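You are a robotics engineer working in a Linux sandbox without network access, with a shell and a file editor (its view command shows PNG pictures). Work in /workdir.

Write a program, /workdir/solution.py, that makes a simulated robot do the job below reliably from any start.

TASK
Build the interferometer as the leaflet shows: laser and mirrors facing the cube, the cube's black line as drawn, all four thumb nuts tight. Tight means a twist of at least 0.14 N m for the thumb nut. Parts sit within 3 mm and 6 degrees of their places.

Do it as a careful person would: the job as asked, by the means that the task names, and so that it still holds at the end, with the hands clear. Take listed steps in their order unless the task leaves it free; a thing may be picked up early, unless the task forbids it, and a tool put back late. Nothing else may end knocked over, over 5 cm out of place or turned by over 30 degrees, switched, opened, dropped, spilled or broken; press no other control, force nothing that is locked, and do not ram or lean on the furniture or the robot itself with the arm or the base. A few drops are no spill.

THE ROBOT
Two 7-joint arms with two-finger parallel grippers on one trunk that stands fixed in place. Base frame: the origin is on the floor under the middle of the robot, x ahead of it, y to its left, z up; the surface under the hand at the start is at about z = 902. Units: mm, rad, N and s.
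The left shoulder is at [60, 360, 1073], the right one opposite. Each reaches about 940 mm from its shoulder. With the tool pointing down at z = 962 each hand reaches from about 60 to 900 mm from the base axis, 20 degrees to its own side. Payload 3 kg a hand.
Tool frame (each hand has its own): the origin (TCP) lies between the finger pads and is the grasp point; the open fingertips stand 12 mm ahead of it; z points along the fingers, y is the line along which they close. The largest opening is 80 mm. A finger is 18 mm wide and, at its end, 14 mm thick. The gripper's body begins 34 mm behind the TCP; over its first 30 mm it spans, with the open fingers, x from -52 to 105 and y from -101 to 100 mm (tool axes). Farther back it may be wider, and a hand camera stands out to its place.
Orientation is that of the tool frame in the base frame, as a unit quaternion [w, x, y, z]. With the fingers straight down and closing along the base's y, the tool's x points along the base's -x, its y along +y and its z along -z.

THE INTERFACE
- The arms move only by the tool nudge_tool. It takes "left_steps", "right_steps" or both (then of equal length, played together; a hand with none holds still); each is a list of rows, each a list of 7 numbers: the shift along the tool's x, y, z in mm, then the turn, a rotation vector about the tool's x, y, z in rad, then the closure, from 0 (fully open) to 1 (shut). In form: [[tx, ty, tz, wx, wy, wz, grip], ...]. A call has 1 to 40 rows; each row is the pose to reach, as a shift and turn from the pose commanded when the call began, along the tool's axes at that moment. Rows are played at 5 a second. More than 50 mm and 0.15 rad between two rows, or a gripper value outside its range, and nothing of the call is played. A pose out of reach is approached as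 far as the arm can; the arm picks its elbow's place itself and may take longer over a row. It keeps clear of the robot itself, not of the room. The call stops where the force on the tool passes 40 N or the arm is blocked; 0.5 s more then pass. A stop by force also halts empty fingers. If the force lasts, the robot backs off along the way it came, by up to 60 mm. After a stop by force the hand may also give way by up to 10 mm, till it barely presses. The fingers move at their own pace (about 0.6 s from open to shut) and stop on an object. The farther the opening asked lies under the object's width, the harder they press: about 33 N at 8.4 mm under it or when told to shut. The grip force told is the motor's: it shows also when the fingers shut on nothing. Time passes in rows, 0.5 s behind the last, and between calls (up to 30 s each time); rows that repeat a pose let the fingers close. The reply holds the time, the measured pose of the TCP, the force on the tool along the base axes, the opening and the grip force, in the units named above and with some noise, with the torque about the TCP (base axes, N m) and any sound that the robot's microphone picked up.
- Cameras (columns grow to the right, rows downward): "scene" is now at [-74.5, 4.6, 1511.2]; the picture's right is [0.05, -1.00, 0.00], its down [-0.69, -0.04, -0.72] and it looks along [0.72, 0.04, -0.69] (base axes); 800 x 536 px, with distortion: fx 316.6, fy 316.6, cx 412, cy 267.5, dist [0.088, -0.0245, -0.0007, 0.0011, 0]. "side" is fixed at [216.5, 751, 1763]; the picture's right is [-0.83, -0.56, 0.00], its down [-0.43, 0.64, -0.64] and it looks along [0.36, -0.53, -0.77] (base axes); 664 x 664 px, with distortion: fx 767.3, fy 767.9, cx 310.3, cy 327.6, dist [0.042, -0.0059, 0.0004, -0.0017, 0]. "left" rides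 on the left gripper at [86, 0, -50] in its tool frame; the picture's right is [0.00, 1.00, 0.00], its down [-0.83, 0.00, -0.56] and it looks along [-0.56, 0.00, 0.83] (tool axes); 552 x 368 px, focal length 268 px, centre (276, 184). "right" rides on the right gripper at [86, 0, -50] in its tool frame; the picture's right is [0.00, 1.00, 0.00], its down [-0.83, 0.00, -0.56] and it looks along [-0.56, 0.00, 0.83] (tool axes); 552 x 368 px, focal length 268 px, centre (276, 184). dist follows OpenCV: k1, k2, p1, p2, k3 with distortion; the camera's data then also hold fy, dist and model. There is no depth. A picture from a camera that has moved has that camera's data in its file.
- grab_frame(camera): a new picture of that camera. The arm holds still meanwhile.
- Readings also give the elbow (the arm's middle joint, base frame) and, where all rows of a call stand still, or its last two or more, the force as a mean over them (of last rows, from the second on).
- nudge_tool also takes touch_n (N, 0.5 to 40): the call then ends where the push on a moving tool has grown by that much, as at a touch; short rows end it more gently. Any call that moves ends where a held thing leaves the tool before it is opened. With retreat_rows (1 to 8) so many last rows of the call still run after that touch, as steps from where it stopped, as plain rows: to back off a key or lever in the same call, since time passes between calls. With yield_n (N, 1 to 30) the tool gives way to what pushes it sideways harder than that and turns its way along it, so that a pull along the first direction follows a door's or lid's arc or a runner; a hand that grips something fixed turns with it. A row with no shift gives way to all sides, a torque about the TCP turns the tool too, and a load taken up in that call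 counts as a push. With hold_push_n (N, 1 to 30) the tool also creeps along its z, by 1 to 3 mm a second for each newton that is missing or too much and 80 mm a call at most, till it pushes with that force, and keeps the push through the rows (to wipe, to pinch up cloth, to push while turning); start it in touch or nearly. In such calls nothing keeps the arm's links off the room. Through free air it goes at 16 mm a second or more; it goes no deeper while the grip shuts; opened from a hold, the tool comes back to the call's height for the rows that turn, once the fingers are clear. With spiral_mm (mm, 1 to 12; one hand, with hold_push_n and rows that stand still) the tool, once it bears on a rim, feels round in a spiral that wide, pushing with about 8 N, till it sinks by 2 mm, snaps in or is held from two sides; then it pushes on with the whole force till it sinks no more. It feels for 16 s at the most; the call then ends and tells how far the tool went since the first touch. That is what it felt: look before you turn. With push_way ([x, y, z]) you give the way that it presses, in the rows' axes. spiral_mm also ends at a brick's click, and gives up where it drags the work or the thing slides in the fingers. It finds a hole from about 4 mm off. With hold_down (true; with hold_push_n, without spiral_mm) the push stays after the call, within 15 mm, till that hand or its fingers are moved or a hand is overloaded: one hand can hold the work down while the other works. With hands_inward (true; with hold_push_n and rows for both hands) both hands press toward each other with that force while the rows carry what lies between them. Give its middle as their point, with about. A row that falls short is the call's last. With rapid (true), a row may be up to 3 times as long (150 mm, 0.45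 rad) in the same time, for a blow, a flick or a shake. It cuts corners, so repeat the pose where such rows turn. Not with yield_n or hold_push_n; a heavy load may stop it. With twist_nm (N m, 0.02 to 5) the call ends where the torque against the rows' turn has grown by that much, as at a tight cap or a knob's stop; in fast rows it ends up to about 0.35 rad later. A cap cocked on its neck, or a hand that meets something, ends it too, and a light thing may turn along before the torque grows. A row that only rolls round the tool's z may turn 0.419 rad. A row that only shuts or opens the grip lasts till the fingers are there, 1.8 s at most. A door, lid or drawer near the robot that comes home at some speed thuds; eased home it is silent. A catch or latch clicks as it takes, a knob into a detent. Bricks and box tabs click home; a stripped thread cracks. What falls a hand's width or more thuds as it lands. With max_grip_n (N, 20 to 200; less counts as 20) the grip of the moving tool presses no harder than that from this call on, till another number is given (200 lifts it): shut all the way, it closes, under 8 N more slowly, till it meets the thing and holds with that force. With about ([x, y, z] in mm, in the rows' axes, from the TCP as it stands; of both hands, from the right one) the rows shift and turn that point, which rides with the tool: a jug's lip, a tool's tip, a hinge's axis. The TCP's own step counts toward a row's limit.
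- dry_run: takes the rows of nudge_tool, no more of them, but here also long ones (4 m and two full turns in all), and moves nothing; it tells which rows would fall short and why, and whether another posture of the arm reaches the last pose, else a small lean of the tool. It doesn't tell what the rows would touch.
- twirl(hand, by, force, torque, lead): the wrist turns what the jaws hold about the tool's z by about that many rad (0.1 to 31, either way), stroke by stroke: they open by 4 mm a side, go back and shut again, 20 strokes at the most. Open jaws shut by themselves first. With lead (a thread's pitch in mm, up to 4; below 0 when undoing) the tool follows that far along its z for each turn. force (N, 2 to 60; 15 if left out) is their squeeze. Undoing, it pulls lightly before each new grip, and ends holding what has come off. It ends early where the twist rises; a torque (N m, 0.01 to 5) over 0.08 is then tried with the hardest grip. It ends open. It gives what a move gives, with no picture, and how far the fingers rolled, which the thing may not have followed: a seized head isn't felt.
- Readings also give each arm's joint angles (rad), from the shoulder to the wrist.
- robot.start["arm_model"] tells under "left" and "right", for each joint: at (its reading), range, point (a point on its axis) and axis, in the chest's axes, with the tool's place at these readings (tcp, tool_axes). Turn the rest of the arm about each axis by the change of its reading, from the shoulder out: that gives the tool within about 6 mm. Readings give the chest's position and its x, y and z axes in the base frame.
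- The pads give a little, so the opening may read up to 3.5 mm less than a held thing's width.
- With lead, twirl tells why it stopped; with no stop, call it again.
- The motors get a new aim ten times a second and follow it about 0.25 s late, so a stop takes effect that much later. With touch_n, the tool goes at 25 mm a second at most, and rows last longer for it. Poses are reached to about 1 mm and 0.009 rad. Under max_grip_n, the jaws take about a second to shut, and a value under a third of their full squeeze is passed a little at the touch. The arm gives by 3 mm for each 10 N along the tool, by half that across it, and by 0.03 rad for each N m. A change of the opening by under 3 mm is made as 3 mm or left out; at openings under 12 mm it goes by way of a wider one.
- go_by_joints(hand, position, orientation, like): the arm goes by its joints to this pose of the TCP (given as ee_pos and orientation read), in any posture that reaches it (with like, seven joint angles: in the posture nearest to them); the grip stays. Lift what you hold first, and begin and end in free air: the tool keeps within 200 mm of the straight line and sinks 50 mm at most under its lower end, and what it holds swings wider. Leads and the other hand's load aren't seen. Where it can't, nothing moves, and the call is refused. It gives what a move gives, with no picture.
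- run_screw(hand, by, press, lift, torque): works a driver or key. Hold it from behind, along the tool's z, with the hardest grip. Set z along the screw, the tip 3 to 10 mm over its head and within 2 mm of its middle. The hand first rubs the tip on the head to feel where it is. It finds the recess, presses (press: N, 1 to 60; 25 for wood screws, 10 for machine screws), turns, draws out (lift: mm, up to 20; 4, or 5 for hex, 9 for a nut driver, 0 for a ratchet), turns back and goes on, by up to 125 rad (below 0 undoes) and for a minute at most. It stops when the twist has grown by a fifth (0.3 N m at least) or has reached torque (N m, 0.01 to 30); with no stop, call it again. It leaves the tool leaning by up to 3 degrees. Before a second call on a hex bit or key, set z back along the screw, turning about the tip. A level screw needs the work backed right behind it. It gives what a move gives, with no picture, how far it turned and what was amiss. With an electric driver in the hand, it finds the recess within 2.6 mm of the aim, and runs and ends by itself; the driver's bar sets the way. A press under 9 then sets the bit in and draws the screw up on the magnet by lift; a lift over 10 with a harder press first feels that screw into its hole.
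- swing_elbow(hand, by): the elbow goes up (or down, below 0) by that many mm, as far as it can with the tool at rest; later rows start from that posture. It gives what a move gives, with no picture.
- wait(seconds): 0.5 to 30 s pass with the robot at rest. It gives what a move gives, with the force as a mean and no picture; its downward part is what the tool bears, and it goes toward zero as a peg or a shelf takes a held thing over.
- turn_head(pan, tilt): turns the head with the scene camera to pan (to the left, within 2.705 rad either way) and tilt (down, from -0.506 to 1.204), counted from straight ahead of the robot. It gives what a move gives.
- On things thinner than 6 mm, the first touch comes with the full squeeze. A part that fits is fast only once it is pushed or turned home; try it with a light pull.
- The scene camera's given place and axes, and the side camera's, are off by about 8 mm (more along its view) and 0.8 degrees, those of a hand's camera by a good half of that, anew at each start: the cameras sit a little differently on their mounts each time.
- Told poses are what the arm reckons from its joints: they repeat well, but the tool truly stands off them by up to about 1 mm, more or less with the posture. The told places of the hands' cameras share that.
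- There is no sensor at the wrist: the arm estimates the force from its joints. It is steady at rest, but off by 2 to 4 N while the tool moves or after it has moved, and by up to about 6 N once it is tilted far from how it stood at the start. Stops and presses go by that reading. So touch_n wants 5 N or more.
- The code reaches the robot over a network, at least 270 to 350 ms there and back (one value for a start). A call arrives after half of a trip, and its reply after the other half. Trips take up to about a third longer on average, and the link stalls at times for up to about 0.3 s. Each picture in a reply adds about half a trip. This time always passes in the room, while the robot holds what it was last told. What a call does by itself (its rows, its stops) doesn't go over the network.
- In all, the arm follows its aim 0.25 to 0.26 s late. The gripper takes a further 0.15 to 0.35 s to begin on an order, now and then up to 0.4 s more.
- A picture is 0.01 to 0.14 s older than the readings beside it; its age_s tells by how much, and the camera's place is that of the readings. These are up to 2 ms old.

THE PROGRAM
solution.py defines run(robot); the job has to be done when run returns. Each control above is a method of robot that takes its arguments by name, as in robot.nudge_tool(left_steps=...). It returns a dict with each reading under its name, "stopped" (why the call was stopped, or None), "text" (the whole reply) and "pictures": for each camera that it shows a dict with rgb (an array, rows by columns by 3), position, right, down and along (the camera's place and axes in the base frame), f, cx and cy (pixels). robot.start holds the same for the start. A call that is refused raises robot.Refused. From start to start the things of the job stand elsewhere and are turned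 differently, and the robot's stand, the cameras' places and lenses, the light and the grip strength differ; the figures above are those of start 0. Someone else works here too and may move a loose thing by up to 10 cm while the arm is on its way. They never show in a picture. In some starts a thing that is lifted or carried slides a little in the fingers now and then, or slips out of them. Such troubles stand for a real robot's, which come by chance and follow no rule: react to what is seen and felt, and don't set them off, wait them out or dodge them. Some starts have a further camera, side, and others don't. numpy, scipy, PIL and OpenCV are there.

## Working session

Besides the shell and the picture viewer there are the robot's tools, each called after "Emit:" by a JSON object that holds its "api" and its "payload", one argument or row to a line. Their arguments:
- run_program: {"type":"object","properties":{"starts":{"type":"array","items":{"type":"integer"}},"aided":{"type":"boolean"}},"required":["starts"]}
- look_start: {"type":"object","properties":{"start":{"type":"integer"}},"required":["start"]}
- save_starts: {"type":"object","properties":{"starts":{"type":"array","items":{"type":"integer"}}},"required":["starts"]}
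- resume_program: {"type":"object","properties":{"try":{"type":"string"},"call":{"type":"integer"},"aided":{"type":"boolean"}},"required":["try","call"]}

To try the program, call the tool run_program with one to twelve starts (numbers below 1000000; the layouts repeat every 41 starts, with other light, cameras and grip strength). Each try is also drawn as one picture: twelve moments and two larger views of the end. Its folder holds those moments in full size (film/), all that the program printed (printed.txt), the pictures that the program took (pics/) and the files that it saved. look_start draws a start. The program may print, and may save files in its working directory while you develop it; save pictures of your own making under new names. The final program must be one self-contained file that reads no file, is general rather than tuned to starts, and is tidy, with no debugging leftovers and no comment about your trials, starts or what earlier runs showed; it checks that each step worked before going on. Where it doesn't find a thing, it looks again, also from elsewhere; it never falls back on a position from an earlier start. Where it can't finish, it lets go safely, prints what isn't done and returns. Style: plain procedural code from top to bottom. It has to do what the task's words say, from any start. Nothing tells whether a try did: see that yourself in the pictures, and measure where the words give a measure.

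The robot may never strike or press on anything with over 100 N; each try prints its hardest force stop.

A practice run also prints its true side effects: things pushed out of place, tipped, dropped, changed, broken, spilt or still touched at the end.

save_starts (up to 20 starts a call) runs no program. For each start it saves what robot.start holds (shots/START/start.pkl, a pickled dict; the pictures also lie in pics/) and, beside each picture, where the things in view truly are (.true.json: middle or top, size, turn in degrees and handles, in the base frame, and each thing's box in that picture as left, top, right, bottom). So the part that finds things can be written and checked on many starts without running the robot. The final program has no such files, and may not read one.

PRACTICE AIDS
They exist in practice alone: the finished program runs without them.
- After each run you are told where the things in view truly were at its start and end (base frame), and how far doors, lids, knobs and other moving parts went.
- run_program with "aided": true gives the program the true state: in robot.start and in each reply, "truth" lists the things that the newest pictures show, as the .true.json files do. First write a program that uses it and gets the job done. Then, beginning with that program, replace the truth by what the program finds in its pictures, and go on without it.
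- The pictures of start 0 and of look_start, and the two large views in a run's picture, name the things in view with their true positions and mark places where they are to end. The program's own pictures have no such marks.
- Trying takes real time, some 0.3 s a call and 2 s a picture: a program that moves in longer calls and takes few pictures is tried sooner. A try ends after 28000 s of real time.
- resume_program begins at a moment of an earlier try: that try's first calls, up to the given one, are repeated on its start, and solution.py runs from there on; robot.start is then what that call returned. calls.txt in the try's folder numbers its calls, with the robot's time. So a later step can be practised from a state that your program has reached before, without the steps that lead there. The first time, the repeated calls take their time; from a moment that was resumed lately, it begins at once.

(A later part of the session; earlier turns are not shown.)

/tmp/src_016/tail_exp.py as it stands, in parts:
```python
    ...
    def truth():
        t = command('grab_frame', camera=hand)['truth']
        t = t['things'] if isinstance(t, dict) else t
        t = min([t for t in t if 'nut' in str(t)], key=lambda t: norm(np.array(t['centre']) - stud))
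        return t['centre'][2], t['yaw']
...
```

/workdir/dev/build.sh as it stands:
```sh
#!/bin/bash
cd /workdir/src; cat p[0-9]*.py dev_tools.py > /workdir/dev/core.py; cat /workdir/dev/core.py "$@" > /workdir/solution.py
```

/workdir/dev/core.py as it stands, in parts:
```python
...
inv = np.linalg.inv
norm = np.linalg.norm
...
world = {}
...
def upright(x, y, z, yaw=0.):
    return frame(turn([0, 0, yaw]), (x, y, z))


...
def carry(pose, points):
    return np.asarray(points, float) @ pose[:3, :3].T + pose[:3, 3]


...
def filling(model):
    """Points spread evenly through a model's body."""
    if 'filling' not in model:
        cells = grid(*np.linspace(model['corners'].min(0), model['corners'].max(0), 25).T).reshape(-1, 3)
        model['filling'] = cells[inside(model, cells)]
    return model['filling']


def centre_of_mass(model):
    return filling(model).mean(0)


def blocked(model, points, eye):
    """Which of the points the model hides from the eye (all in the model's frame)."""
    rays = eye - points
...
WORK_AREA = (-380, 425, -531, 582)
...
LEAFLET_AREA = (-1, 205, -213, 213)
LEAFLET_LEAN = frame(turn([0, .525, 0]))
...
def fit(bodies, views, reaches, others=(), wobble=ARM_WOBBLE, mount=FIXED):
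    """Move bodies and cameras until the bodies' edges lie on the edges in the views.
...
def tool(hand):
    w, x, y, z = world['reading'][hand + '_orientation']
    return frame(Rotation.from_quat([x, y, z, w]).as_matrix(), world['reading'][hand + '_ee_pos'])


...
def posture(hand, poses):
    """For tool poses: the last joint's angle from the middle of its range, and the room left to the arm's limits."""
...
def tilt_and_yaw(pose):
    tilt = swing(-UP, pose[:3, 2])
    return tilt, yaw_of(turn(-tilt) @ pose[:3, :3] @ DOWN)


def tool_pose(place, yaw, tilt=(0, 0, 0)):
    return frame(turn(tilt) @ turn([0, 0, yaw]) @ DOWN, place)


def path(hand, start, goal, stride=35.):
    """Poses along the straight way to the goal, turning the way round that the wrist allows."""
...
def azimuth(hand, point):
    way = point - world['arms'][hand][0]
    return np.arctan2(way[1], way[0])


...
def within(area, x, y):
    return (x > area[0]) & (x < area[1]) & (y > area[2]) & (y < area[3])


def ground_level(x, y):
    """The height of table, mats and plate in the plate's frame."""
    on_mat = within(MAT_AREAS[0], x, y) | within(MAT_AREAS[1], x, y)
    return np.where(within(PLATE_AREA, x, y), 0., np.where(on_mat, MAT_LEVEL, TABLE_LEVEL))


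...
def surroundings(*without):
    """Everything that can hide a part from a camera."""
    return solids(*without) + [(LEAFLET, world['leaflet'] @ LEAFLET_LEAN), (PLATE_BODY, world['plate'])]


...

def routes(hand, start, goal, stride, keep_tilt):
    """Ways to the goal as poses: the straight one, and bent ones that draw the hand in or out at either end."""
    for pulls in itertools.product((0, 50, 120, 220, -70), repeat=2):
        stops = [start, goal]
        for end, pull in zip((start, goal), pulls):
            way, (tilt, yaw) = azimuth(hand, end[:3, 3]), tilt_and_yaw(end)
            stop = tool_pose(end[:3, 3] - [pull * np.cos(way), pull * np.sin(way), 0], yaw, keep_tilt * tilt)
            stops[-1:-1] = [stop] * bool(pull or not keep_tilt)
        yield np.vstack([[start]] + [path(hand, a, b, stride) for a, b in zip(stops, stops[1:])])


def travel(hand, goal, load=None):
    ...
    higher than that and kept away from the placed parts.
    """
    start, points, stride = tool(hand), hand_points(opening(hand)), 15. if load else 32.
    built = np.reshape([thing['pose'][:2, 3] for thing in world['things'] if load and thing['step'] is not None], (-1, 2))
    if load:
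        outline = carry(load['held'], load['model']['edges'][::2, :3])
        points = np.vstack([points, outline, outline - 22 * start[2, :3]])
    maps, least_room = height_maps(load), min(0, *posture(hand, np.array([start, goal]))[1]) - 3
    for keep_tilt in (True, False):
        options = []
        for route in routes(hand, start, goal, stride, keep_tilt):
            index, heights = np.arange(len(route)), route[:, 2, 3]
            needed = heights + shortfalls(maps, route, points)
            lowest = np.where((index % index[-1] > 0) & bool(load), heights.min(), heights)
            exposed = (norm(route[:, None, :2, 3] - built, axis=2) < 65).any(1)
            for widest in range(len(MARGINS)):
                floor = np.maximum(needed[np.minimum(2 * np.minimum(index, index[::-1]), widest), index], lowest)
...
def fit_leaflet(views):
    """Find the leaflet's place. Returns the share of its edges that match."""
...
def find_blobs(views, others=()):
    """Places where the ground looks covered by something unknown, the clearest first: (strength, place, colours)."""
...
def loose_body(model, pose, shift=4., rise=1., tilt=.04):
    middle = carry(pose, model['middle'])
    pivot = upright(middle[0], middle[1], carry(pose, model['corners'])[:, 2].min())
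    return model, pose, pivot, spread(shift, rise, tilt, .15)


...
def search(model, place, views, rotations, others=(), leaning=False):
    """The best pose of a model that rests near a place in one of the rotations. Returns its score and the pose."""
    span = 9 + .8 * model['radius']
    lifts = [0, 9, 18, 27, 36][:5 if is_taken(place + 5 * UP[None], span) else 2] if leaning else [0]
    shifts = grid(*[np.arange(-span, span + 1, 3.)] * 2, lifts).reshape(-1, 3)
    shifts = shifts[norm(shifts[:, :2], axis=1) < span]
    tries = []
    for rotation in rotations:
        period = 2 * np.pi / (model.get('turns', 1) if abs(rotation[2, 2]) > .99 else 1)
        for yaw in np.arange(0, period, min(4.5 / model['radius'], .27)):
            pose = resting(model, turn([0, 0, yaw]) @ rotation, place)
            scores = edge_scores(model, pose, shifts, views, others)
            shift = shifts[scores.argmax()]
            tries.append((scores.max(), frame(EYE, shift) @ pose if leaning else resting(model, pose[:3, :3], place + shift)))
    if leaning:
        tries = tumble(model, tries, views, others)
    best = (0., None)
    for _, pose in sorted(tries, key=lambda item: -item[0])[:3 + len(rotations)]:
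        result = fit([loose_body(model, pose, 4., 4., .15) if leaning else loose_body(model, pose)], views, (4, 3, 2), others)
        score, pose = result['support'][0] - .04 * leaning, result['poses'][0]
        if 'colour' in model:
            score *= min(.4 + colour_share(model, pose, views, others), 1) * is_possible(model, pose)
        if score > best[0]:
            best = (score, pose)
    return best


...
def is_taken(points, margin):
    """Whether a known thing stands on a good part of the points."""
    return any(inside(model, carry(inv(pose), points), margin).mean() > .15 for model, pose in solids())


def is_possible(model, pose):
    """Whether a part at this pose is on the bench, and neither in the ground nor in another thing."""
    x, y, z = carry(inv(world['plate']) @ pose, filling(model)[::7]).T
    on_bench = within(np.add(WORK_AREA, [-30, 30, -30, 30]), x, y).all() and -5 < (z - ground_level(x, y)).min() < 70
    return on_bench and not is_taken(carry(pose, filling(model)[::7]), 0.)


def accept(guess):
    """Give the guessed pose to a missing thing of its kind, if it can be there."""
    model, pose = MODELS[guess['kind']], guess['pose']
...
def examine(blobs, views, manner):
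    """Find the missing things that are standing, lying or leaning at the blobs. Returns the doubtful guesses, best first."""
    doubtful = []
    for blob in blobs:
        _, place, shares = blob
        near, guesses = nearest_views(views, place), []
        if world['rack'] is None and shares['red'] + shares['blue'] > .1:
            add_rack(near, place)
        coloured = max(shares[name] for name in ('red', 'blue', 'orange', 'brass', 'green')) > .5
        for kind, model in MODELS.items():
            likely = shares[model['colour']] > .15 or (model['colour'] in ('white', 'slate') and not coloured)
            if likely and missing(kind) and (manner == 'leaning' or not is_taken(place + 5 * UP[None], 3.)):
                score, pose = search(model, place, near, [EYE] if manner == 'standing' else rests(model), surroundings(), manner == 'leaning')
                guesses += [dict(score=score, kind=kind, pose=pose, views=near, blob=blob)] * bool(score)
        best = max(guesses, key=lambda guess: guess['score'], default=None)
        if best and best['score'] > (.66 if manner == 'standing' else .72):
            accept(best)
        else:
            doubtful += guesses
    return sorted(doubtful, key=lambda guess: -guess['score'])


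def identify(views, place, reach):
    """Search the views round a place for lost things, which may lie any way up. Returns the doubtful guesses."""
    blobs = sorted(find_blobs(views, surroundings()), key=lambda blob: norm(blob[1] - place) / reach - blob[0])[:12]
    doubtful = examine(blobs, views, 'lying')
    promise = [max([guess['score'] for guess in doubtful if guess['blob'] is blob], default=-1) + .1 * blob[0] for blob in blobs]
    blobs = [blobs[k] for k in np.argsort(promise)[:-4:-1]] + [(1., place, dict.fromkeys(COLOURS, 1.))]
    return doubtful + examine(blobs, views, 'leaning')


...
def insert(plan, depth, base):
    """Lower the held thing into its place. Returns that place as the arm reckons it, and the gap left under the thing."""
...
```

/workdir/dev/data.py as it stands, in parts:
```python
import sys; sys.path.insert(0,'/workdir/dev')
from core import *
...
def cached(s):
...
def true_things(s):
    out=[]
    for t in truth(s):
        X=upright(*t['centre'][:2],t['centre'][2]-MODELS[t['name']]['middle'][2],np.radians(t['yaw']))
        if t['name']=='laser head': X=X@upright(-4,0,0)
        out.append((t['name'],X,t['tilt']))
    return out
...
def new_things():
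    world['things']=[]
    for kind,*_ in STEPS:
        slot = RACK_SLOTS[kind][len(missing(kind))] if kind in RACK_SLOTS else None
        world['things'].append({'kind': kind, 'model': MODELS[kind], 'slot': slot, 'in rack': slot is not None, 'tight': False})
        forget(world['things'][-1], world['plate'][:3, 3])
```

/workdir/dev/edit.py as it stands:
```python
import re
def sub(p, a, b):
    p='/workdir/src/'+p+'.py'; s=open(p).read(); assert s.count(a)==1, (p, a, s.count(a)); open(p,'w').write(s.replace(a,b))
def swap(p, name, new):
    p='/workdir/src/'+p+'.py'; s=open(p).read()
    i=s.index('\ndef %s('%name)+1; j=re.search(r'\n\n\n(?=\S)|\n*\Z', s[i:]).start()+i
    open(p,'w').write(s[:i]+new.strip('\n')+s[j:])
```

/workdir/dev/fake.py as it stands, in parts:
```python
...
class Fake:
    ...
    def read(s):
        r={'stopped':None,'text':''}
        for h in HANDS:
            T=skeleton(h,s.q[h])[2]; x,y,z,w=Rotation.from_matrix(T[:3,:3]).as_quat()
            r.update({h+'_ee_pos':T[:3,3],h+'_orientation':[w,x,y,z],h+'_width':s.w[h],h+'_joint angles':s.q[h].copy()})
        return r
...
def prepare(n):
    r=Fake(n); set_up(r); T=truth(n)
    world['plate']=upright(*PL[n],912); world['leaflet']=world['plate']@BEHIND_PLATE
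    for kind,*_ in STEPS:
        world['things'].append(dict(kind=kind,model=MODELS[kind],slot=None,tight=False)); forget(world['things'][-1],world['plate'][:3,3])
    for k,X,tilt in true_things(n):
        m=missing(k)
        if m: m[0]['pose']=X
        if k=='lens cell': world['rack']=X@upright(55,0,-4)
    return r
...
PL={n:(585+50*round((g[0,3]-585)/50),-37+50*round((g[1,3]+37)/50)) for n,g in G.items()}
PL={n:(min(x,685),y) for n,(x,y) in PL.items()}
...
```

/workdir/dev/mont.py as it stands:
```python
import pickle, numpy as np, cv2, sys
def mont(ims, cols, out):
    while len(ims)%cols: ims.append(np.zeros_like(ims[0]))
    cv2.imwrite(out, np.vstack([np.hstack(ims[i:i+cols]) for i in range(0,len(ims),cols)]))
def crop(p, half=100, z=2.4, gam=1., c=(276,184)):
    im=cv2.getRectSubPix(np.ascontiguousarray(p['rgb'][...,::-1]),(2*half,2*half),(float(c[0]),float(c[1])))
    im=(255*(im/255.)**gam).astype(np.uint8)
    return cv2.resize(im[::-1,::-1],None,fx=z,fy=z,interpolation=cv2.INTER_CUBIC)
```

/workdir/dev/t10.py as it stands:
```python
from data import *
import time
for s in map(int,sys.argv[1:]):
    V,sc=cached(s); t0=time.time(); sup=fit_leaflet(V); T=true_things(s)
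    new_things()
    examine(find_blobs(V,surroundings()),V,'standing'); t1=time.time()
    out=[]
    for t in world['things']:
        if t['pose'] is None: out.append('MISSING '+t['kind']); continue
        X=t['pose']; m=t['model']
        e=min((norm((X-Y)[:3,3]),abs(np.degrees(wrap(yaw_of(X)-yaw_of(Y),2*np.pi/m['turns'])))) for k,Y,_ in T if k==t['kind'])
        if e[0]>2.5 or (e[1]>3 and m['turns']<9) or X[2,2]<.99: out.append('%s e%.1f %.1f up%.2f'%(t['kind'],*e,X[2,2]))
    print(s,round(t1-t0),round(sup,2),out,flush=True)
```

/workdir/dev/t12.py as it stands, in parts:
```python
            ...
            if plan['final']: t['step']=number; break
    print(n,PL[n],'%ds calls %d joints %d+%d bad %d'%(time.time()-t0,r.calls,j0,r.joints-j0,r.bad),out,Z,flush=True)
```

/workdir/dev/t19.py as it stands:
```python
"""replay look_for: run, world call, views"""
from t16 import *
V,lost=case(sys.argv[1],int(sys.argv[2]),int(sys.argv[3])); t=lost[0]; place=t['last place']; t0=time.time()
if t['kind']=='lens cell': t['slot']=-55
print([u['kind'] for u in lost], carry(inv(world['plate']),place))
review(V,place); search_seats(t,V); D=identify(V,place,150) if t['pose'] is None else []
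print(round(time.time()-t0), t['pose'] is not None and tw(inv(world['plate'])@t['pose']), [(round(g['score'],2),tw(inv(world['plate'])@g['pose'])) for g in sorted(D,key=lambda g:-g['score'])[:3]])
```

View /workdir/v/a.png

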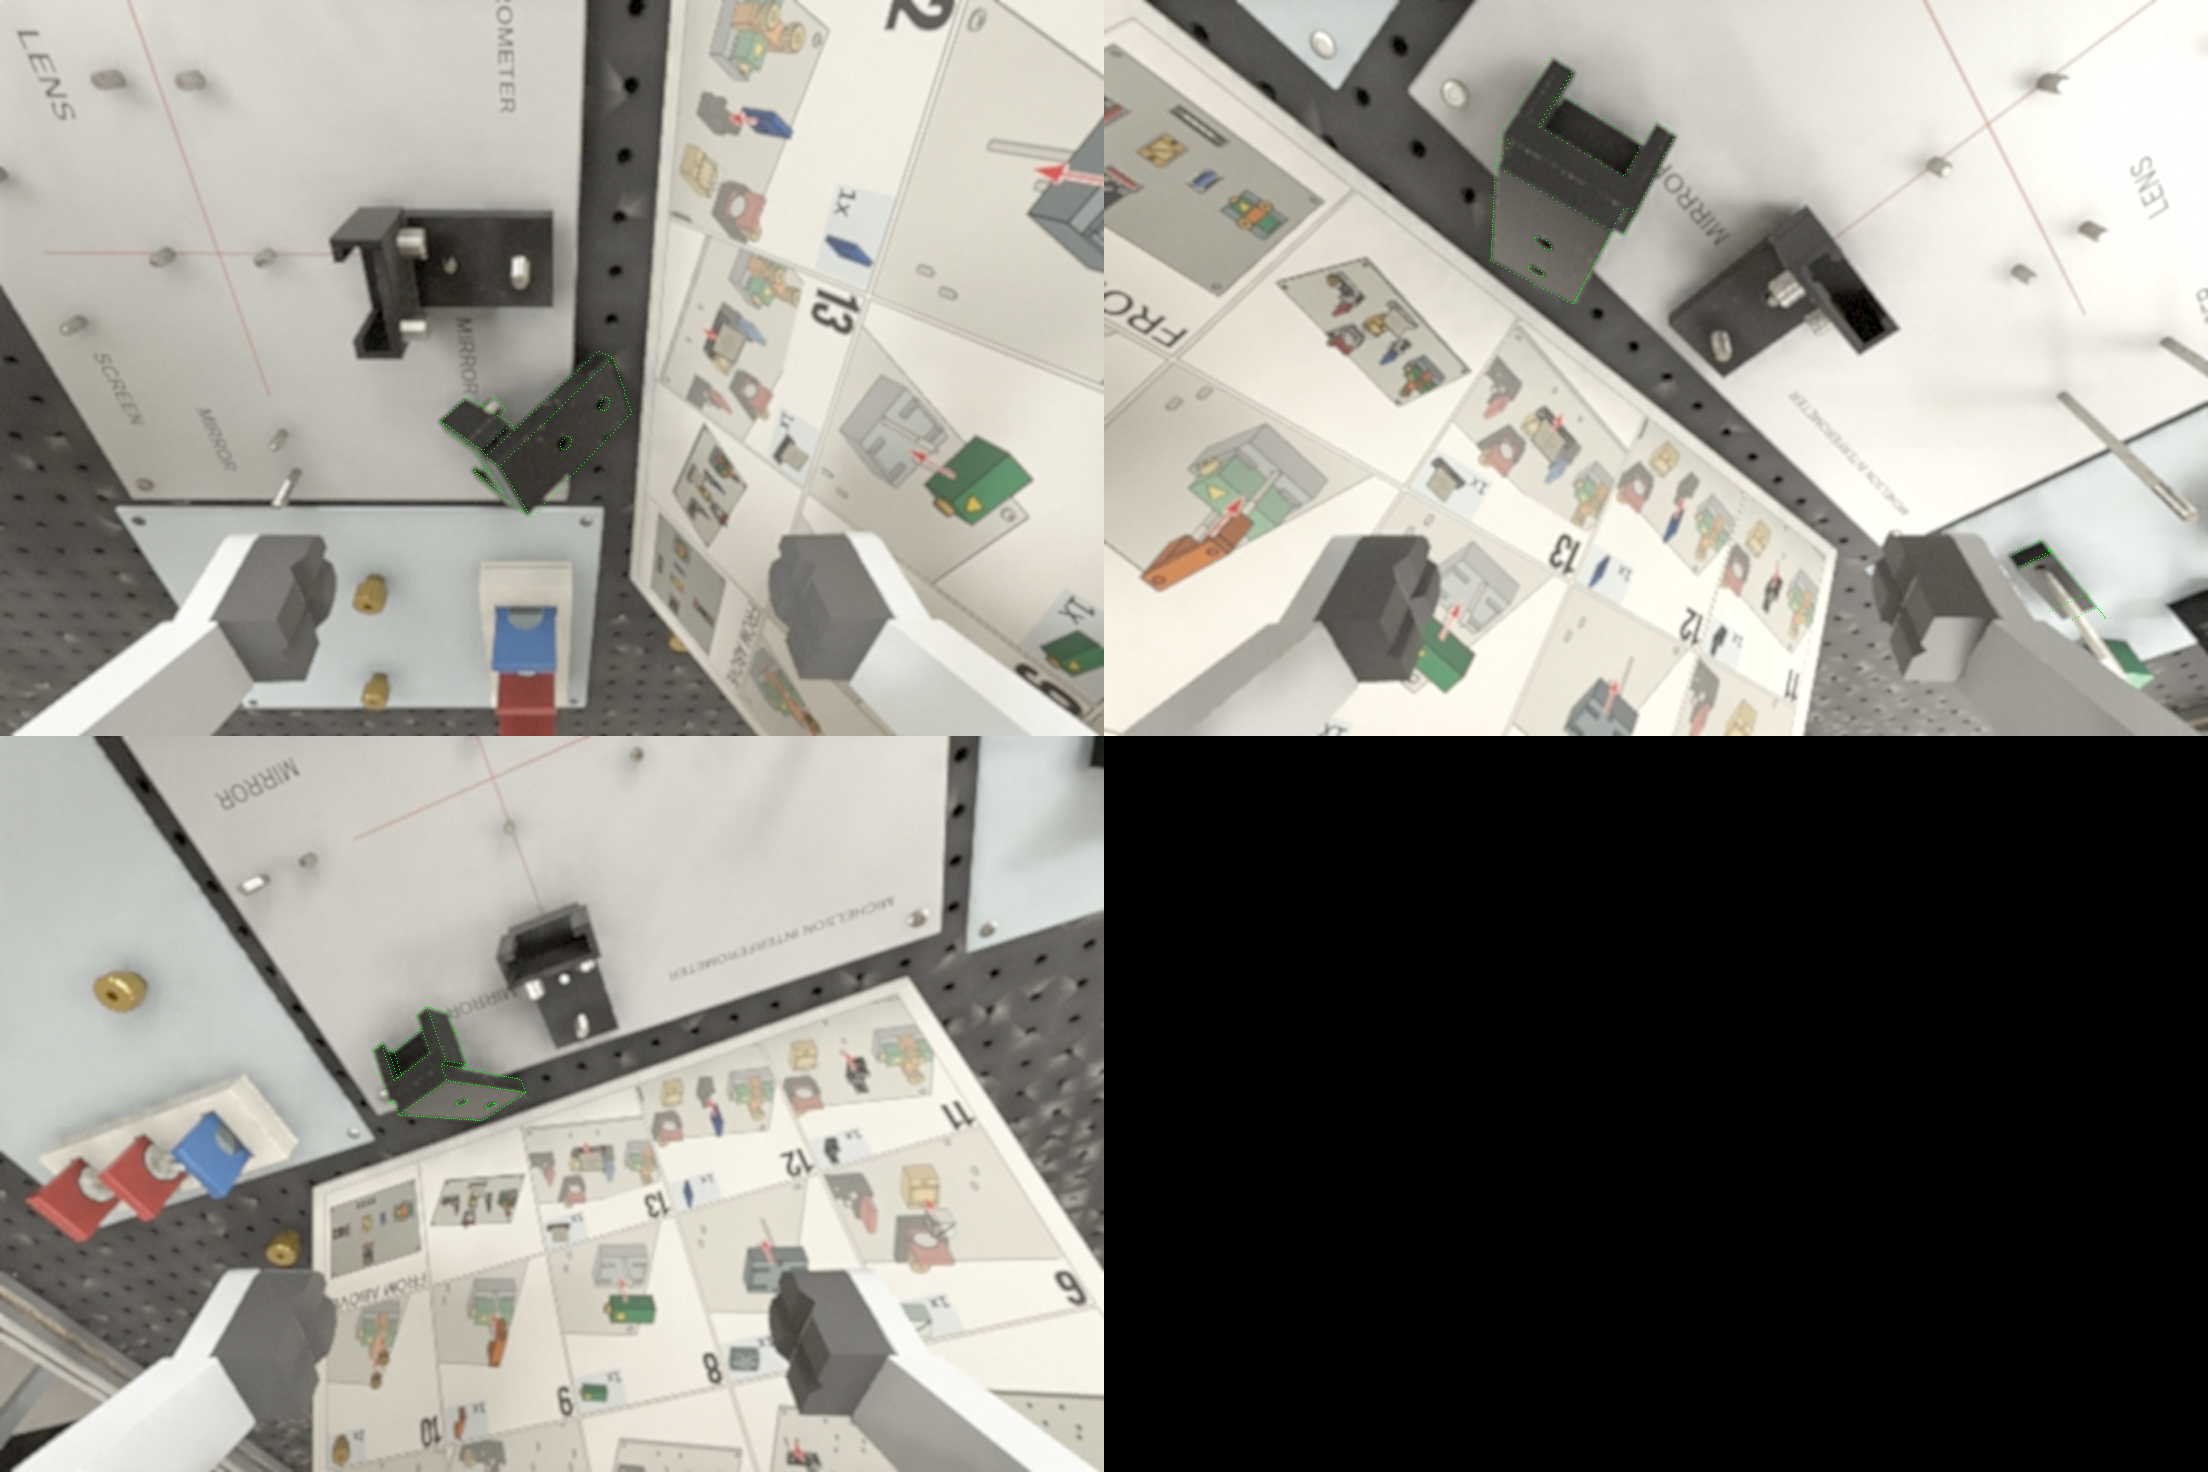

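```bash
cd /workdir/dev; cat > /tmp/e6.py <<'E'
import sys; sys.path.insert(0,'/workdir/dev')
from edit import *
sub('p7',"""        score, pose = result['support'][0] - .04 * leaning, result['poses'][0]
""","""        pose, in_sight = result['poses'][0], min(2 * result['seen'][0] / len(model['edges']), 1)
        score = result['support'][0] * in_sight
""")
E
python3 /tmp/e6.py; ./build.sh; cd /tmp/w; cat > /tmp/t22.py <<'E'
import sys; sys.path.insert(0,'/workdir/dev')
from data import *
import core
for s in map(int,sys.argv[1:]):
    V,sc=cached(s); sup=fit_leaflet(V); T=true_things(s); new_things()
    B=find_blobs(V,surroundings()); acc=core.accept; core.accept=lambda g: ALL.append(g); ALL=[]
    D=examine(B,V,'standing'); core.accept=acc; tr={}; fa=[]
    for g in ALL+D:
        e=[(norm((X-g['pose'])[:3,3]),k,i) for i,(k,X,_) in enumerate(T)]
        d,k,i=min(e)
        if d<5 and k==g['kind']: tr[i]=max(tr.get(i,(0,)),(round(g['score'],2),round(g['blob'][0],1),k[:8]))
        elif g['score']>.45: fa.append((round(g['score'],2),round(g['blob'][0],1),g['kind'][:8],'on '+k[:8] if d<60 else tuple(carry(inv(world['plate']),g['pose'][:3,3])[:2].round().astype(int).tolist())))
    f=lambda L: '; '.join(' '.join(map(str,x)) for x in L)
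    print(s,len(B),len(tr),'TRUE',f(sorted(tr.values())[:4]),'\n    FALSE',f(sorted(set(fa),key=lambda x:-x[0])[:6]),flush=True)
E
python3 /tmp/t22.py 1 2 5 7 9 > a.out & python3 /tmp/t22.py 13 14 20 28; wait; cat a.out; python3 - <<'E'
import sys; sys.path.insert(0,'/workdir/dev')
from fake import *
P=np.array([np.array(t['centre'][:2])-PL[n] for n in range(30) for t in truth(n)]); print(P.min(0),P.max(0))
print(sorted(P[:,0].round())[-12:], sorted(P[:,0].round())[:5])
E
```

```text
13 44 13 TRUE 0.64 1.6 cell mou; 0.67 2.2 cell mou; 0.74 1.9 thumb nu; 0.75 2.2 lens hol 
    FALSE 0.52 0.4 cell mou (372, 259); 0.52 0.7 viewing  (196, -146); 0.49 0.4 lens hol (390, 293); 0.49 2.1 lens hol on cell mou; 0.48 0.7 viewing  (195, 202); 0.46 0.3 cell mou (402, 394)
14 51 14 TRUE 0.43 2.1 mirror c; 0.55 2.2 cell mou; 0.64 1.9 viewing ; 0.65 1.9 thumb nu 
    FALSE 0.53 0.3 viewing  (199, 43); 0.5 0.5 viewing  (216, -146); 0.47 1.0 splitter (418, 97); 0.46 0.4 splitter (417, 98); 0.45 0.3 lens hol (403, 269)
20 42 13 TRUE 0.77 1.7 thumb nu; 0.81 2.0 thumb nu; 0.82 2.2 cell mou; 0.85 1.8 thumb nu 
    FALSE 0.58 0.8 viewing  (214, 205); 0.56 0.3 cell mou (374, 312); 0.55 0.4 lens hol (411, 549); 0.54 0.4 cell mou (415, 557); 0.52 0.3 splitter (367, 244); 0.48 0.3 lens hol (403, 251)
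28 57 13 TRUE 0.82 2.1 lens hol; 0.83 2.1 cell mou; 0.86 1.3 cell mou; 0.87 1.9 thumb nu 
    FALSE 0.6 0.8 splitter (414, -42); 0.53 0.4 viewing  (154, 594); 0.52 0.9 viewing  (205, -149); 0.52 0.7 cell mou (376, 552); 0.51 0.8 viewing  (190, 194); 0.49 0.6 viewing  (193, 37)
1 42 13 TRUE 0.74 1.7 cell mou; 0.75 1.8 lens hol; 0.76 1.9 thumb nu; 0.83 1.8 thumb nu 
    FALSE 0.57 0.8 viewing  (204, -151); 0.54 0.4 lens hol (411, 550); 0.54 0.4 viewing  (218, -151); 0.54 0.4 cell mou (394, 285); 0.53 0.6 viewing  on viewing ; 0.5 0.4 lens hol (378, 292)
2 39 13 TRUE 0.54 2.1 thumb nu; 0.81 2.0 cell mou; 0.82 1.9 thumb nu; 0.85 1.8 cell mou 
    FALSE 0.6 0.5 viewing  (193, -141); 0.58 0.7 viewing  (202, 203); 0.54 0.3 lens hol (383, 560); 0.53 0.3 lens hol (384, 298); 0.51 0.4 cell mou (382, 438); 0.5 0.4 viewing  (341, 590)
5 43 13 TRUE 0.59 1.8 cell mou; 0.75 2.0 cell mou; 0.77 2.0 lens hol; 0.8 1.9 thumb nu 
    FALSE 0.6 0.6 viewing  (203, 200); 0.54 0.8 viewing  (208, -146); 0.52 0.3 lens hol (389, 277); 0.51 0.4 cell mou (421, 558); 0.5 0.4 lens hol (421, 556); 0.49 0.3 lens hol (404, 389)
7 50 13 TRUE 0.73 2.1 cell mou; 0.75 1.6 cell mou; 0.8 1.4 viewing ; 0.8 1.9 thumb nu 
    FALSE 0.57 0.8 splitter (438, 94); 0.54 0.5 viewing  (215, -136); 0.53 0.3 lens hol (404, 551); 0.51 0.3 cell mou (396, 567); 0.5 0.6 viewing  (162, 50); 0.49 0.6 splitter (193, -152)
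9 47 13 TRUE 0.63 2.2 lens hol; 0.76 1.9 thumb nu; 0.77 1.8 thumb nu; 0.78 2.2 prism ta 
    FALSE 0.54 0.8 viewing  (195, -146); 0.52 0.3 viewing  (215, -145)
[-326. -509.] [332. 542.]
[np.float64(275.0), np.float64(281.0), np.float64(292.0), np.float64(294.0), np.float64(295.0), np.float64(298.0), np.float64(304.0), np.float64(310.0), np.float64(311.0), np.float64(312.0), np.float64(318.0), np.float64(332.0)] [np.float64(-326.0), np.float64(-298.0), np.float64(-287.0), np.float64(-286.0), np.float64(-277.0)]
```

```bash
cd /workdir/dev; cat > /tmp/e7.py <<'E'
import sys; sys.path.insert(0,'/workdir/dev')
from edit import *
sub('p7',"np.arange(-span, span + 1, 3.)] * 2, lifts)","np.arange(-span, span + 1, 3. + leaning)] * 2, lifts)")
sub('p7',"""        result = fit([loose_body(model, pose, 4., 4., .15) if leaning else loose_body(model, pose)], views, (4, 3, 2), others)
""","""        if leaning:
            result = fit([loose_body(model, pose, 4., 4., .15)], views, (9, 7, 5, 3, 2, 2), others)
        else:
            result = fit([loose_body(model, pose)], views, (4, 3, 2), others)
""")
swap('p7','is_possible','''
def is_possible(model, pose):
    """Whether a part at this pose is on the bench, and not in the ground, behind the leaflet or in another thing."""
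    points = carry(pose, filling(model)[::7])
    x, y, z = carry(inv(world['plate']), points).T
    on_bench = within(np.add(WORK_AREA, [-30, 30, -30, 30]), x, y).all() and -5 < (z - ground_level(x, y)).min() < 70
    behind = within((3, 999, *LEAFLET_AREA[2:]), *carry(inv(world['leaflet'] @ LEAFLET_LEAN), points).T[:2])
    return bool(on_bench and behind.mean() < .1 and not is_taken(points, 0.))
''')
sub('p7',"""        _, place, shares = blob
        near, guesses""","""        strength, place, shares = blob
        near, guesses""")
sub('p7',"""                guesses += [dict(score=score, kind=kind, pose=pose, views=near, blob=blob)] * bool(score)
""","""                if score:
                    guesses.append(dict(score=score + min(.15 * (strength - 1.5), .05), kind=kind, pose=pose, views=near, blob=blob))
""")
sub('p7',"(.66 if manner == 'standing' else .72)","(.68 if manner == 'lying' else .64)")
sub('p7',"""default=-1) + .1 * blob[0] for blob in blobs]
    blobs = [blobs[k] for k in np.argsort(promise)[:-4:-1]] + [(1., place""","""default=0) + .1 * blob[0] for blob in blobs]
    blobs = [blobs[k] for k in np.argsort(promise)[:-4:-1] if blobs[k][0] > .8] + [(1.3, place""")
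E
python3 /tmp/e7.py; ./build.sh; cd /tmp/w; (python3 /workdir/dev/t10.py 2 5 9 13 14 > t10.out 2>&1 &) ; python3 /workdir/dev/t19.py 021_start3 268 3; python3 /workdir/dev/t19.py 021_start3 268 6; python3 /workdir/dev/t19.py 022_start6 642 3;python3 /workdir/dev/t19.py 022_start6 64 3; sleep 45; cat t10.out; grep -a "found cell mount" log.txt | tail -3
```

```text
['cell mount'] [143.05 -24.18  -0.12]
71 [147.  -80.9  22.5 163.9  30.3 -64.7] [(np.float64(0.47), array([146.9, -78.5,  28.6, 167.1,  34.3, -53.9])), (np.float64(0.33), array([116.3, 315.7,  13.6, -72.8, -72.2,  71.8])), (np.float64(0.27), array([146.8, -81.7,  28.7, 169.5,  29.3, -51.5]))]
['cell mount'] [143.05 -24.18  -0.12]
244 False [(np.float64(0.64), array([147.6, -80.7,  22.8, 163.8,  30.4, -64.1])), (np.float64(0.58), array([147.6, -80.7,  22.8, 163.8,  30.3, -64.1])), (np.float64(0.43), array([146.8, -82.2,  29. , 170. ,  28.3, -49.5]))]
['lens holder'] [-90.1  122.25   0.  ]
29 [-101.3  124.4   -0.3  -19.2  -20.4   85.1] [(np.float64(0.29), array([-174.9,  227.5,   33. ,   58.4,  168.3,   -0.6])), (np.float64(0.18), array([ 183.5, -165.2,   12.1,   66.6,  -74. ,  -73.2])), (np.float64(0.08), array([142.4, -63.2,  44.9, 167.4,  65.5,   1.1]))]
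['cell mount'] [  45.55 -191.29    0.02]
10 [  31.4 -180.8   -7.8    6.    -2.6  137.1] []
2 24 0.85 ['MISSING thumb nut']
5 24 0.86 []
9 26 0.79 []
13 29 0.87 ['cell mount e4.2 0.0 up1.00']
14 72 0.78 ['cell mount e3.0 0.3 up1.00', 'MISSING cell mount']
  found cell mount 0.66 [ 254.9 -401.8  -11.8   -0.2   -0.9  -23.7]
  found cell mount 0.7 [-192.  -322.6  -11.9   -0.1    0.   137.7]
  found cell mount 0.69 [  31.4 -180.8   -7.8    6.    -2.6  137.1]
```

```bash
cd /tmp/w; sed -i "s/dict(kind=kind,model=MODELS\[kind\],slot=None,tight=False)/{'kind':kind,'model':MODELS[kind],'slot':None,'tight':False,'in rack':False}/" /workdir/dev/fake.py; sed -i 's/,out,Z,flush/,out,flush/' /workdir/dev/t12.py; export OMP_NUM_THREADS=1; timeout 560 python3 /workdir/dev/t12.py 0 2 4 6 8 10 12 14 16 18 20 22 24 26 28 > a.out 2>&1 & timeout 560 python3 /workdir/dev/t12.py 1 3 5 7 9 11 13 15 17 19 21 23 25 27 29 > b.out 2>&1; wait; cat a.out b.out | sort -n | cut -c1-230
```

```text
0 (585, -37) 81s calls 195 joints 0+2 bad 0 []
1 (635, -87) 85s calls 205 joints 0+7 bad 0 ['9l* c1.9 15/15']
2 (585, -37) 44s calls 189 joints 0+2 bad 0 []
3 (685, 113) 75s calls 234 joints 4+25 bad 0 ['4r* c0.7 0/0', '11r* c1.0 0/0', '12r* c1.6 23/23']
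4 (635, -87) 91s calls 200 joints 0+3 bad 0 [('splitter cube', np.float64(0.12)), '7l* c1.2 45/45', '7 no free way for the left hand']
5 (685, -37) 64s calls 218 joints 0+7 bad 0 ['12r* c2.0 38/38', '13l* c1.1 23/22']
6 (585, -37) 53s calls 201 joints 0+4 bad 0 ['6 no free way for the left hand']
7 (685, 13) 54s calls 211 joints 0+12 bad 0 ['2r c1.4 23/23', '9l* c2.2 30/30', '11r c1.4 22/22']
8 (635, -37) 55s calls 198 joints 0+0 bad 0 ['8l c2.0 23/23']
9 (585, -37) 50s calls 197 joints 0+6 bad 0 []
10 (585, -37) 60s calls 206 joints 0+2 bad 0 ['6l* c2.9 22/22']
11 (585, 13) 59s calls 191 joints 0+5 bad 0 ['12r c1.7 23/22']
12 (585, -137) 56s calls 203 joints 27+23 bad 0 ['10l* c1.3 30/30']
13 (585, 63) 68s calls 216 joints 13+38 bad 0 ['6l* c2.3 0/0']
14 (685, -87) 91s calls 212 joints 0+6 bad 0 [('lens cell', np.float64(0.0)), '12r* c-0.3 0/0', '12r* c2.8 45/45', '12 no free way for the right hand']
15 (585, -37) 63s calls 193 joints 0+0 bad 0 []
```

```bash
cd /tmp/w; cat > /tmp/t23.py <<'E'
import sys; sys.path.insert(0,'/workdir/dev')
import core, fake, pickle
from fake import *
old=core.travel
def travel(hand,goal,load=None):
    try: old(hand,goal,load)
    except RuntimeError:
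        start=tool(hand); print('FAIL',hand,start[:3,3],goal[:3,3],[ (np.degrees(a),np.degrees(b)) for a,b in (tilt_and_yaw(start),tilt_and_yaw(goal))],posture(hand,np.array([start,goal])))
        for kt in (1,0):
          for i,r in enumerate(routes(hand,start,goal,15.,kt)):
            if i in (0,6,12,18): ro,room=posture(hand,r); print(kt,i,room.round().astype(int)[::2],ro.round(1)[::4])
        raise
fake.travel=travel
src=open('/workdir/dev/t12.py').read().replace('from fake import *','')
exec(src)
E
python3 /tmp/t23.py 6 > a.out & python3 /tmp/t23.py 14 4 > b.out; wait; cat a.out b.out
```

```text
FAIL left [534.   362.24 945.38] [558.17 -37.   985.38] [(array([-31.09, -20.97,   0.  ]), np.float64(123.99987010920749)), (array([ -0. , -37.5,   0. ]), np.float64(180.0))] (array([ 1.96, -0.9 ]), array([32.86, 16.76]))
1 0 [ 33  27  21  16  10   4  -1  -6 -10 -12 -14 -16 -19 -22 -23 -19 -17 -15 -12  -9  -4   1   6  11  17] [ 2.   1.6  1.2  1.   0.8  0.9  0.8  0.2 -0.1 -0.1 -0.3 -0.5 -0.9]
1 6 [ 33  33  33  27  21  15   9   4  -2  -7 -10 -12 -13 -14 -17 -20 -20 -17 -15 -14 -12  -9  -5  -1   4  10  15  16  17] [ 2.   1.9  1.6  1.2  0.9  0.8  0.8  0.7  0.3 -0.1 -0.1 -0.2 -0.5 -0.8 -0.9]
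1 12 [ 33  33  33  33   3  -1  -5  -8 -11 -12 -15 -18 -22 -26 -25 -20 -16 -18 -18 -15 -13 -13 -12 -10  -6  -2   3   8  13  13  14  15  16] [ 2.   1.9  1.9  1.6  1.2  1.   0.8  0.9  0.8  0.3 -0.  -0.1 -0.2 -0.4 -0.8 -0.8 -0.9]
1 18 [  33   33   33   34    6  -23  -53  -84 -102 -107 -112 -116 -120 -123 -126 -128 -129 -130 -127 -117  -93  -62  -37  -19   -5   -5  -26  -37  -48  -60  -65  -60  -49
  -36  -23  -11    0    4    8   11   13   13   13   13   14   14   15   17] [ 2.   1.9  1.9  2.   2.2  2.8 -2.9 -2.3 -1.6 -0.8  0.4  1.5  2.4  0.2  1.1  2.2 -3.1 -2.3 -1.7 -1.2 -0.8 -0.8 -0.8 -0.9]
0 0 [ 33  25   1 -28  -7  13  34  43  44  45  46  47  48  49  50  51  52  54  55  57  58  60  62  64  66  55  33  19] [ 2.   2.7  2.7  2.3  1.9  1.5  1.1  0.6  0.2 -0.2 -0.7 -1.1 -1.6 -1.4]
0 6 [ 33  24   1 -28  -8  13  34  41  42  42  43  44  45  46  47  48  49  50  51  52  53  55  56  58  60  49  30  18] [ 2.   2.7  2.7  2.3  1.9  1.5  1.1  0.6  0.2 -0.2 -0.7 -1.1 -1.6 -1.4]
0 12 [ 33  25  19  -7 -28  -8  13  33  41  41  42  42  43  43  44  44  45  46  46  47  48  49  50  51  52  53  47  35  25  18  17] [ 2.   2.5  2.9  2.5  2.1  1.7  1.3  0.9  0.4 -0.  -0.5 -0.9 -1.3 -1.6 -1.3 -0.9]
0 18 [ 33  28  25  24  11 -11 -31 -48 -54 -50 -45 -40 -34 -28 -21 -15  -7   0   8  16  25  33  42  49  49  49  49  50  50  50  42  34  28  22  18  16  16] [ 2.   2.2  2.5  2.8  2.8  2.4  2.   1.6  1.2  0.8  0.3 -0.1 -0.6 -1.  -1.5 -1.6 -1.4 -1.2 -1. ]
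6 (585, -37) 132s calls 201 joints 0+4 bad 0 ['6 no free way for the left hand']
FAIL right [ 914.03 -312.33  945.62] [464.84 -36.84 966.12] [(array([ 32.91, -30.69,   0.  ]), np.float64(-132.99998520968714)), (array([-31.82, -31.82,   0.  ]), np.float64(135.0))] (array([-2.54,  0.12]), array([12.71, 79.15]))
1 0 [ 13  33  26  18  11   4  -3  -9 -14 -17 -17 -14 -10  -4   3  10  18  25  33  42  50  58  67  75] [-2.5 -2.1 -1.8 -1.6 -1.5 -1.4 -1.4 -1.3 -1.1 -0.8 -0.5 -0.1]
1 6 [ 13  20  26  27  20  12   5  -2  -8 -14 -19 -22 -21 -18 -13  -7   0   7  15  23  31  40  49  57  66  74  78  79] [-2.5 -2.4 -2.  -1.8 -1.6 -1.7 -1.1 -1.3 -1.3 -1.1 -0.9 -0.5 -0.2  0.1]
1 12 [ 13  21  29  31  29  22  15   8   1  -5 -11 -15 -19 -24 -23 -18 -15 -10  -4   4  12  21  30  39  48  57  66  75  78  78  78  79] [-2.5 -2.4 -2.2 -1.9 -1.7 -1.6 -1.8 -1.1 -1.2 -1.3 -1.2 -0.9 -0.6 -0.2  0.   0.1]
1 18 [ 13  21  28  31  29  27  26  26  22  15   9   2  -4  -9 -12 -13 -16 -19 -18 -14 -13  -9  -2   6   8   4   1   0   2   5  10  17  43  69  79  78  78  78  79] [-2.5 -2.4 -2.3 -2.1 -2.  -1.7 -1.5 -1.5 -1.6 -1.2 -1.2 -1.3 -1.1 -0.8 -0.5 -0.1  0.   0.   0.1  0.1]
0 0 [ 13  27  25  24  22  20  18  16  13  11   8   5   2  -1  -4  -7 -10 -14 -18 -21 -25 -29 -33 -37 -41 -45 -49 -53 -57 -48 -29 -18  -7   4  16  28  39  51  62  60  57  55
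  54  52  51  50  50  48  53  64  79] [-2.5 -2.2 -1.8 -1.4 -1.  -0.7 -0.3  0.1  0.5  0.9  1.3  1.7  2.2  2.6  3.   3.   2.7  2.5  2.3  2.   1.8  1.5  1.2  1.   0.5  0.1]
0 6 [ 13  29  29  29  28  28  28  27  26  26  25  24  23  21  20  19  17  15  14  12  10   8   6   3   1  -1  -4 -14 -35 -40 -29 -17  -5   7  19  32  44  57  54  52  51  49
  48  47  47  46  46  51  63  79] [-2.5 -2.2 -1.8 -1.4 -1.  -0.6 -0.2  0.2  0.5  0.9  1.4  1.8  2.2  2.6  3.   2.9  2.7  2.5  2.2  2.   1.7  1.4  1.1  0.8  0.3]
0 12 [ 13  31  33  35  37  39  41  43  45  45  46  47  49  50  51  52  54  56  57  58  58  59  59  59  46  26   6 -15 -36 -40 -28 -15  -3  10  23  36  49  48  46  45  45  44
  44  44  44  44  48  58  72] [-2.5 -2.1 -1.7 -1.4 -1.  -0.6 -0.2  0.2  0.6  1.   1.4  1.8  2.2  2.6  3.   2.9  2.7  2.4  2.2  1.9  1.6  1.3  1.   0.5  0.2]
0 18 [ 13  34  40  40  39  39  39  39  39  39  39  39  39  40  40  41  42  42  43  44  46  47  48  49  44  24   4 -16 -36 -39 -26 -13   1  14  28  43  42  42  42  43  41  23
   7  -7  18  45  49  53  59  67  75] [-2.5 -2.1 -1.7 -1.3 -0.9 -0.5 -0.1  0.3  0.7  1.   1.4  1.8  2.2  2.6  3.   2.9  2.7  2.4  2.1  1.8  1.4  1.1  0.8  0.5  0.3  0.1]
14 (685, -87) 169s calls 212 joints 0+6 bad 0 [('lens cell', np.float64(0.0)), '12r* c-0.3 0/0', '12r* c2.8 45/45', '12 no free way for the right hand']
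FAIL left [608.17 -87.   997.38] [925.33 269.21 997.  ] [(array([  0. , -37.5,   0. ]), np.float64(-179.9999224117398)), (array([-38.76, -23.26,   0.  ]), np.float64(117.2648910382431))] (array([-1. ,  2.5]), array([23.85,  0.53]))
1 0 [ 24  18  13   8   3  -2  -6  -9 -11 -11 -10  -8  -4   0   5  10  15  21  27  33  39  41  28  14   1] [-1.  -0.7 -0.4 -0.2 -0.   0.1  0.3  0.5  0.8  1.2  1.6  2.   2.5]
1 6 [ 24  22  20  14   9   3  -2  -7 -11 -15 -17 -18 -17 -15 -11  -6  -2   4   9  15  20  26  32  38  44  51  32  23   1] [-1.  -0.9 -0.6 -0.4 -0.2 -0.1  0.2  0.3  0.5  0.8  1.1  1.5  1.9  2.3  2.5]
1 12 [ 24  22  20  19  17  14   8   2  -4  -9 -13 -16 -18 -19 -19 -19 -17 -14  -9  -4   1   6  12  18  23  29  35  40  46  44  38  31  14] [-1.  -0.9 -0.9 -0.6 -0.4 -0.3 -0.5  0.7  0.5  0.5  0.6  0.9  1.3  1.7  2.1  2.3  2.4]
1 18 [ 24  22  20  18  17  16  15  15  12   5  -1  -6 -10 -13 -15 -17 -23 -24 -18 -15 -14 -11  -7  -3   3   8  14  19  25  30  35  41  44  45  47  46  41  35  27   1] [-1.  -0.9 -0.9 -0.8 -0.7 -0.5 -0.4 -0.5 -0.2  0.5  0.5  0.5  0.7  1.   1.3  1.7  2.1  2.2  2.3  2.4]
0 0 [ 24  35  56  79  78  76  73  69  65  61  55  49  42  35  27  19  10   0 -10 -21 -32 -44 -56 -68 -81 -52 -27  -7] [-1.  -1.5 -1.5 -1.  -0.6 -0.2  0.3  0.7  1.2  1.6  2.   2.5  2.9  2.8]
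0 6 [ 24  33  51  73  73  73  74  74  75  76  77  78  80  81  74  66  57  47  37  27  16   5  -7 -19 -32 -21 -10   0] [-1.  -1.5 -1.5 -1.  -0.6 -0.2  0.3  0.7  1.1  1.6  2.   2.5  2.9  2.8]
0 12 [ 24  27  34  45  57  63  64  64  64  65  66  66  67  68  69  70  71  73  74  76  78  74  51  29   6 -16 -23 -11   1   8] [-1.  -1.4 -1.6 -1.4 -0.9 -0.5 -0.1  0.4  0.8  1.3  1.7  2.1  2.6  2.9  2.7]
0 18 [ 24  24  26  29  33  38  45  52  55  56  56  56  56  57  57  57  58  58  59  60  61  61  62  64  65  52  29   7 -16 -24 -16  -9  -1   6  12  16   1] [-1.  -1.2 -1.4 -1.6 -1.6 -1.1 -0.7 -0.3  0.2  0.6  1.   1.5  1.9  2.4  2.8  2.8  2.7  2.5  2.5]
4 (635, -87) 104s calls 200 joints 0+3 bad 0 [('splitter cube', np.float64(0.12)), '7l* c1.2 45/45', '7 no free way for the left hand']
```

```bash
cd /workdir/dev; cat > /tmp/e8.py <<'E'
import sys; sys.path.insert(0,'/workdir/dev')
from edit import *
swap('p5','routes','''
def routes(hand, start, goal, stride, straighten):
    """Ways to the goal as poses: the direct one, and bent ones that draw the hand in or out at either end.

    If asked, the fingers point straight down in between, with the wrist rolled a little less far than at the ends.
    """
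    for pulls in itertools.product((0, 50, 120, 220, -70), repeat=2):
        stops = [start, goal]
        for end, pull in zip((start, goal), pulls):
            way = azimuth(hand, end[:3, 3])
            stop = upright(-pull * np.cos(way), -pull * np.sin(way), 0) @ end
            if straighten:
                stop = tool_pose(stop[:3, 3], .85 * posture(hand, end)[0] - posture(hand, tool_pose(stop[:3, 3], 0))[0])
            stops[-1:-1] = [stop] * bool(pull or straighten)
        yield np.vstack([[start]] + [path(hand, a, b, stride) for a, b in zip(stops, stops[1:])])
''')
sub('p5',"for keep_tilt in (True, False):","for straighten in (False, True):")
sub('p5',"routes(hand, start, goal, stride, keep_tilt):\n            index","routes(hand, start, goal, stride, straighten):\n            index")
swap('p1','centre_of_mass','''
def centre_of_mass(model):
    if 'centre of mass' not in model:
        model['centre of mass'] = filling(model).mean(0)
    return model['centre of mass']
''')
E
python3 /tmp/e8.py; ./build.sh; cd /tmp/w; export OMP_NUM_THREADS=1; timeout 560 python3 /tmp/t23.py 6 16 18 20 22 24 26 28 29 > a.out 2>&1 & timeout 560 python3 /tmp/t23.py 14 4 17 19 21 23 25 27 > b.out 2>&1; wait; cat a.out b.out | cut -c1-230
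```

```text
6 (585, -37) 86s calls 206 joints 0+3 bad 0 []
16 (685, -87) 68s calls 221 joints 0+6 bad 0 ['6l* c2.9 23/23', '13l* c1.5 38/38']
18 (685, -37) 60s calls 204 joints 0+5 bad 0 ['9l* c2.2 30/30']
20 (635, -37) 54s calls 193 joints 0+0 bad 0 []
22 (635, 13) 76s calls 212 joints 0+7 bad 0 ['6l* c3.2 8/8']
24 (635, -87) 68s calls 221 joints 0+4 bad 0 ['9l* c2.1 30/30', '12r* c1.9 38/38']
26 (635, -87) 50s calls 202 joints 0+4 bad 0 ['9l* c2.3 23/22']
28 (685, 13) 73s calls 218 joints 0+9 bad 0 [('mirror cell', np.float64(0.0)), '1r* c-0.4 0/0', '1r* c3.3 60/60', '11r c1.4 22/22']
14 (685, -87) 105s calls 217 joints 0+7 bad 0 [('lens cell', np.float64(0.0)), '12r* c-0.3 0/0', '12r* c2.8 45/45']
4 (635, -87) 96s calls 212 joints 0+6 bad 0 [('splitter cube', np.float64(0.12)), '7l* c1.2 45/45']
17 (585, 63) 57s calls 204 joints 13+43 bad 0 []
19 (585, 63) 71s calls 226 joints 2+16 bad 0 ['7l* c1.2 23/23', '13l* c0.9 15/15']
21 (585, 63) 60s calls 199 joints 12+48 bad 0 []
23 (635, 13) 85s calls 217 joints 0+5 bad 0 [('laser head', np.float64(0.12)), '9l* c1.0 52/52']
25 (585, 13) 51s calls 194 joints 0+2 bad 0 []
```

```bash
cd /workdir; dev/build.sh; tail -5 solution.py; grep -c "STRESS, SEED = .75" solution.py
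```

```text
            rows = rows[:k + 1]; rows.append(rows[-1][:6] + [max(0., 1 - (opening(hand) + 8) / 80)])
            note('  DROP', thing['kind'], k)
        else:
            world['drop in'] -= len(rows)
    return rows
0
```

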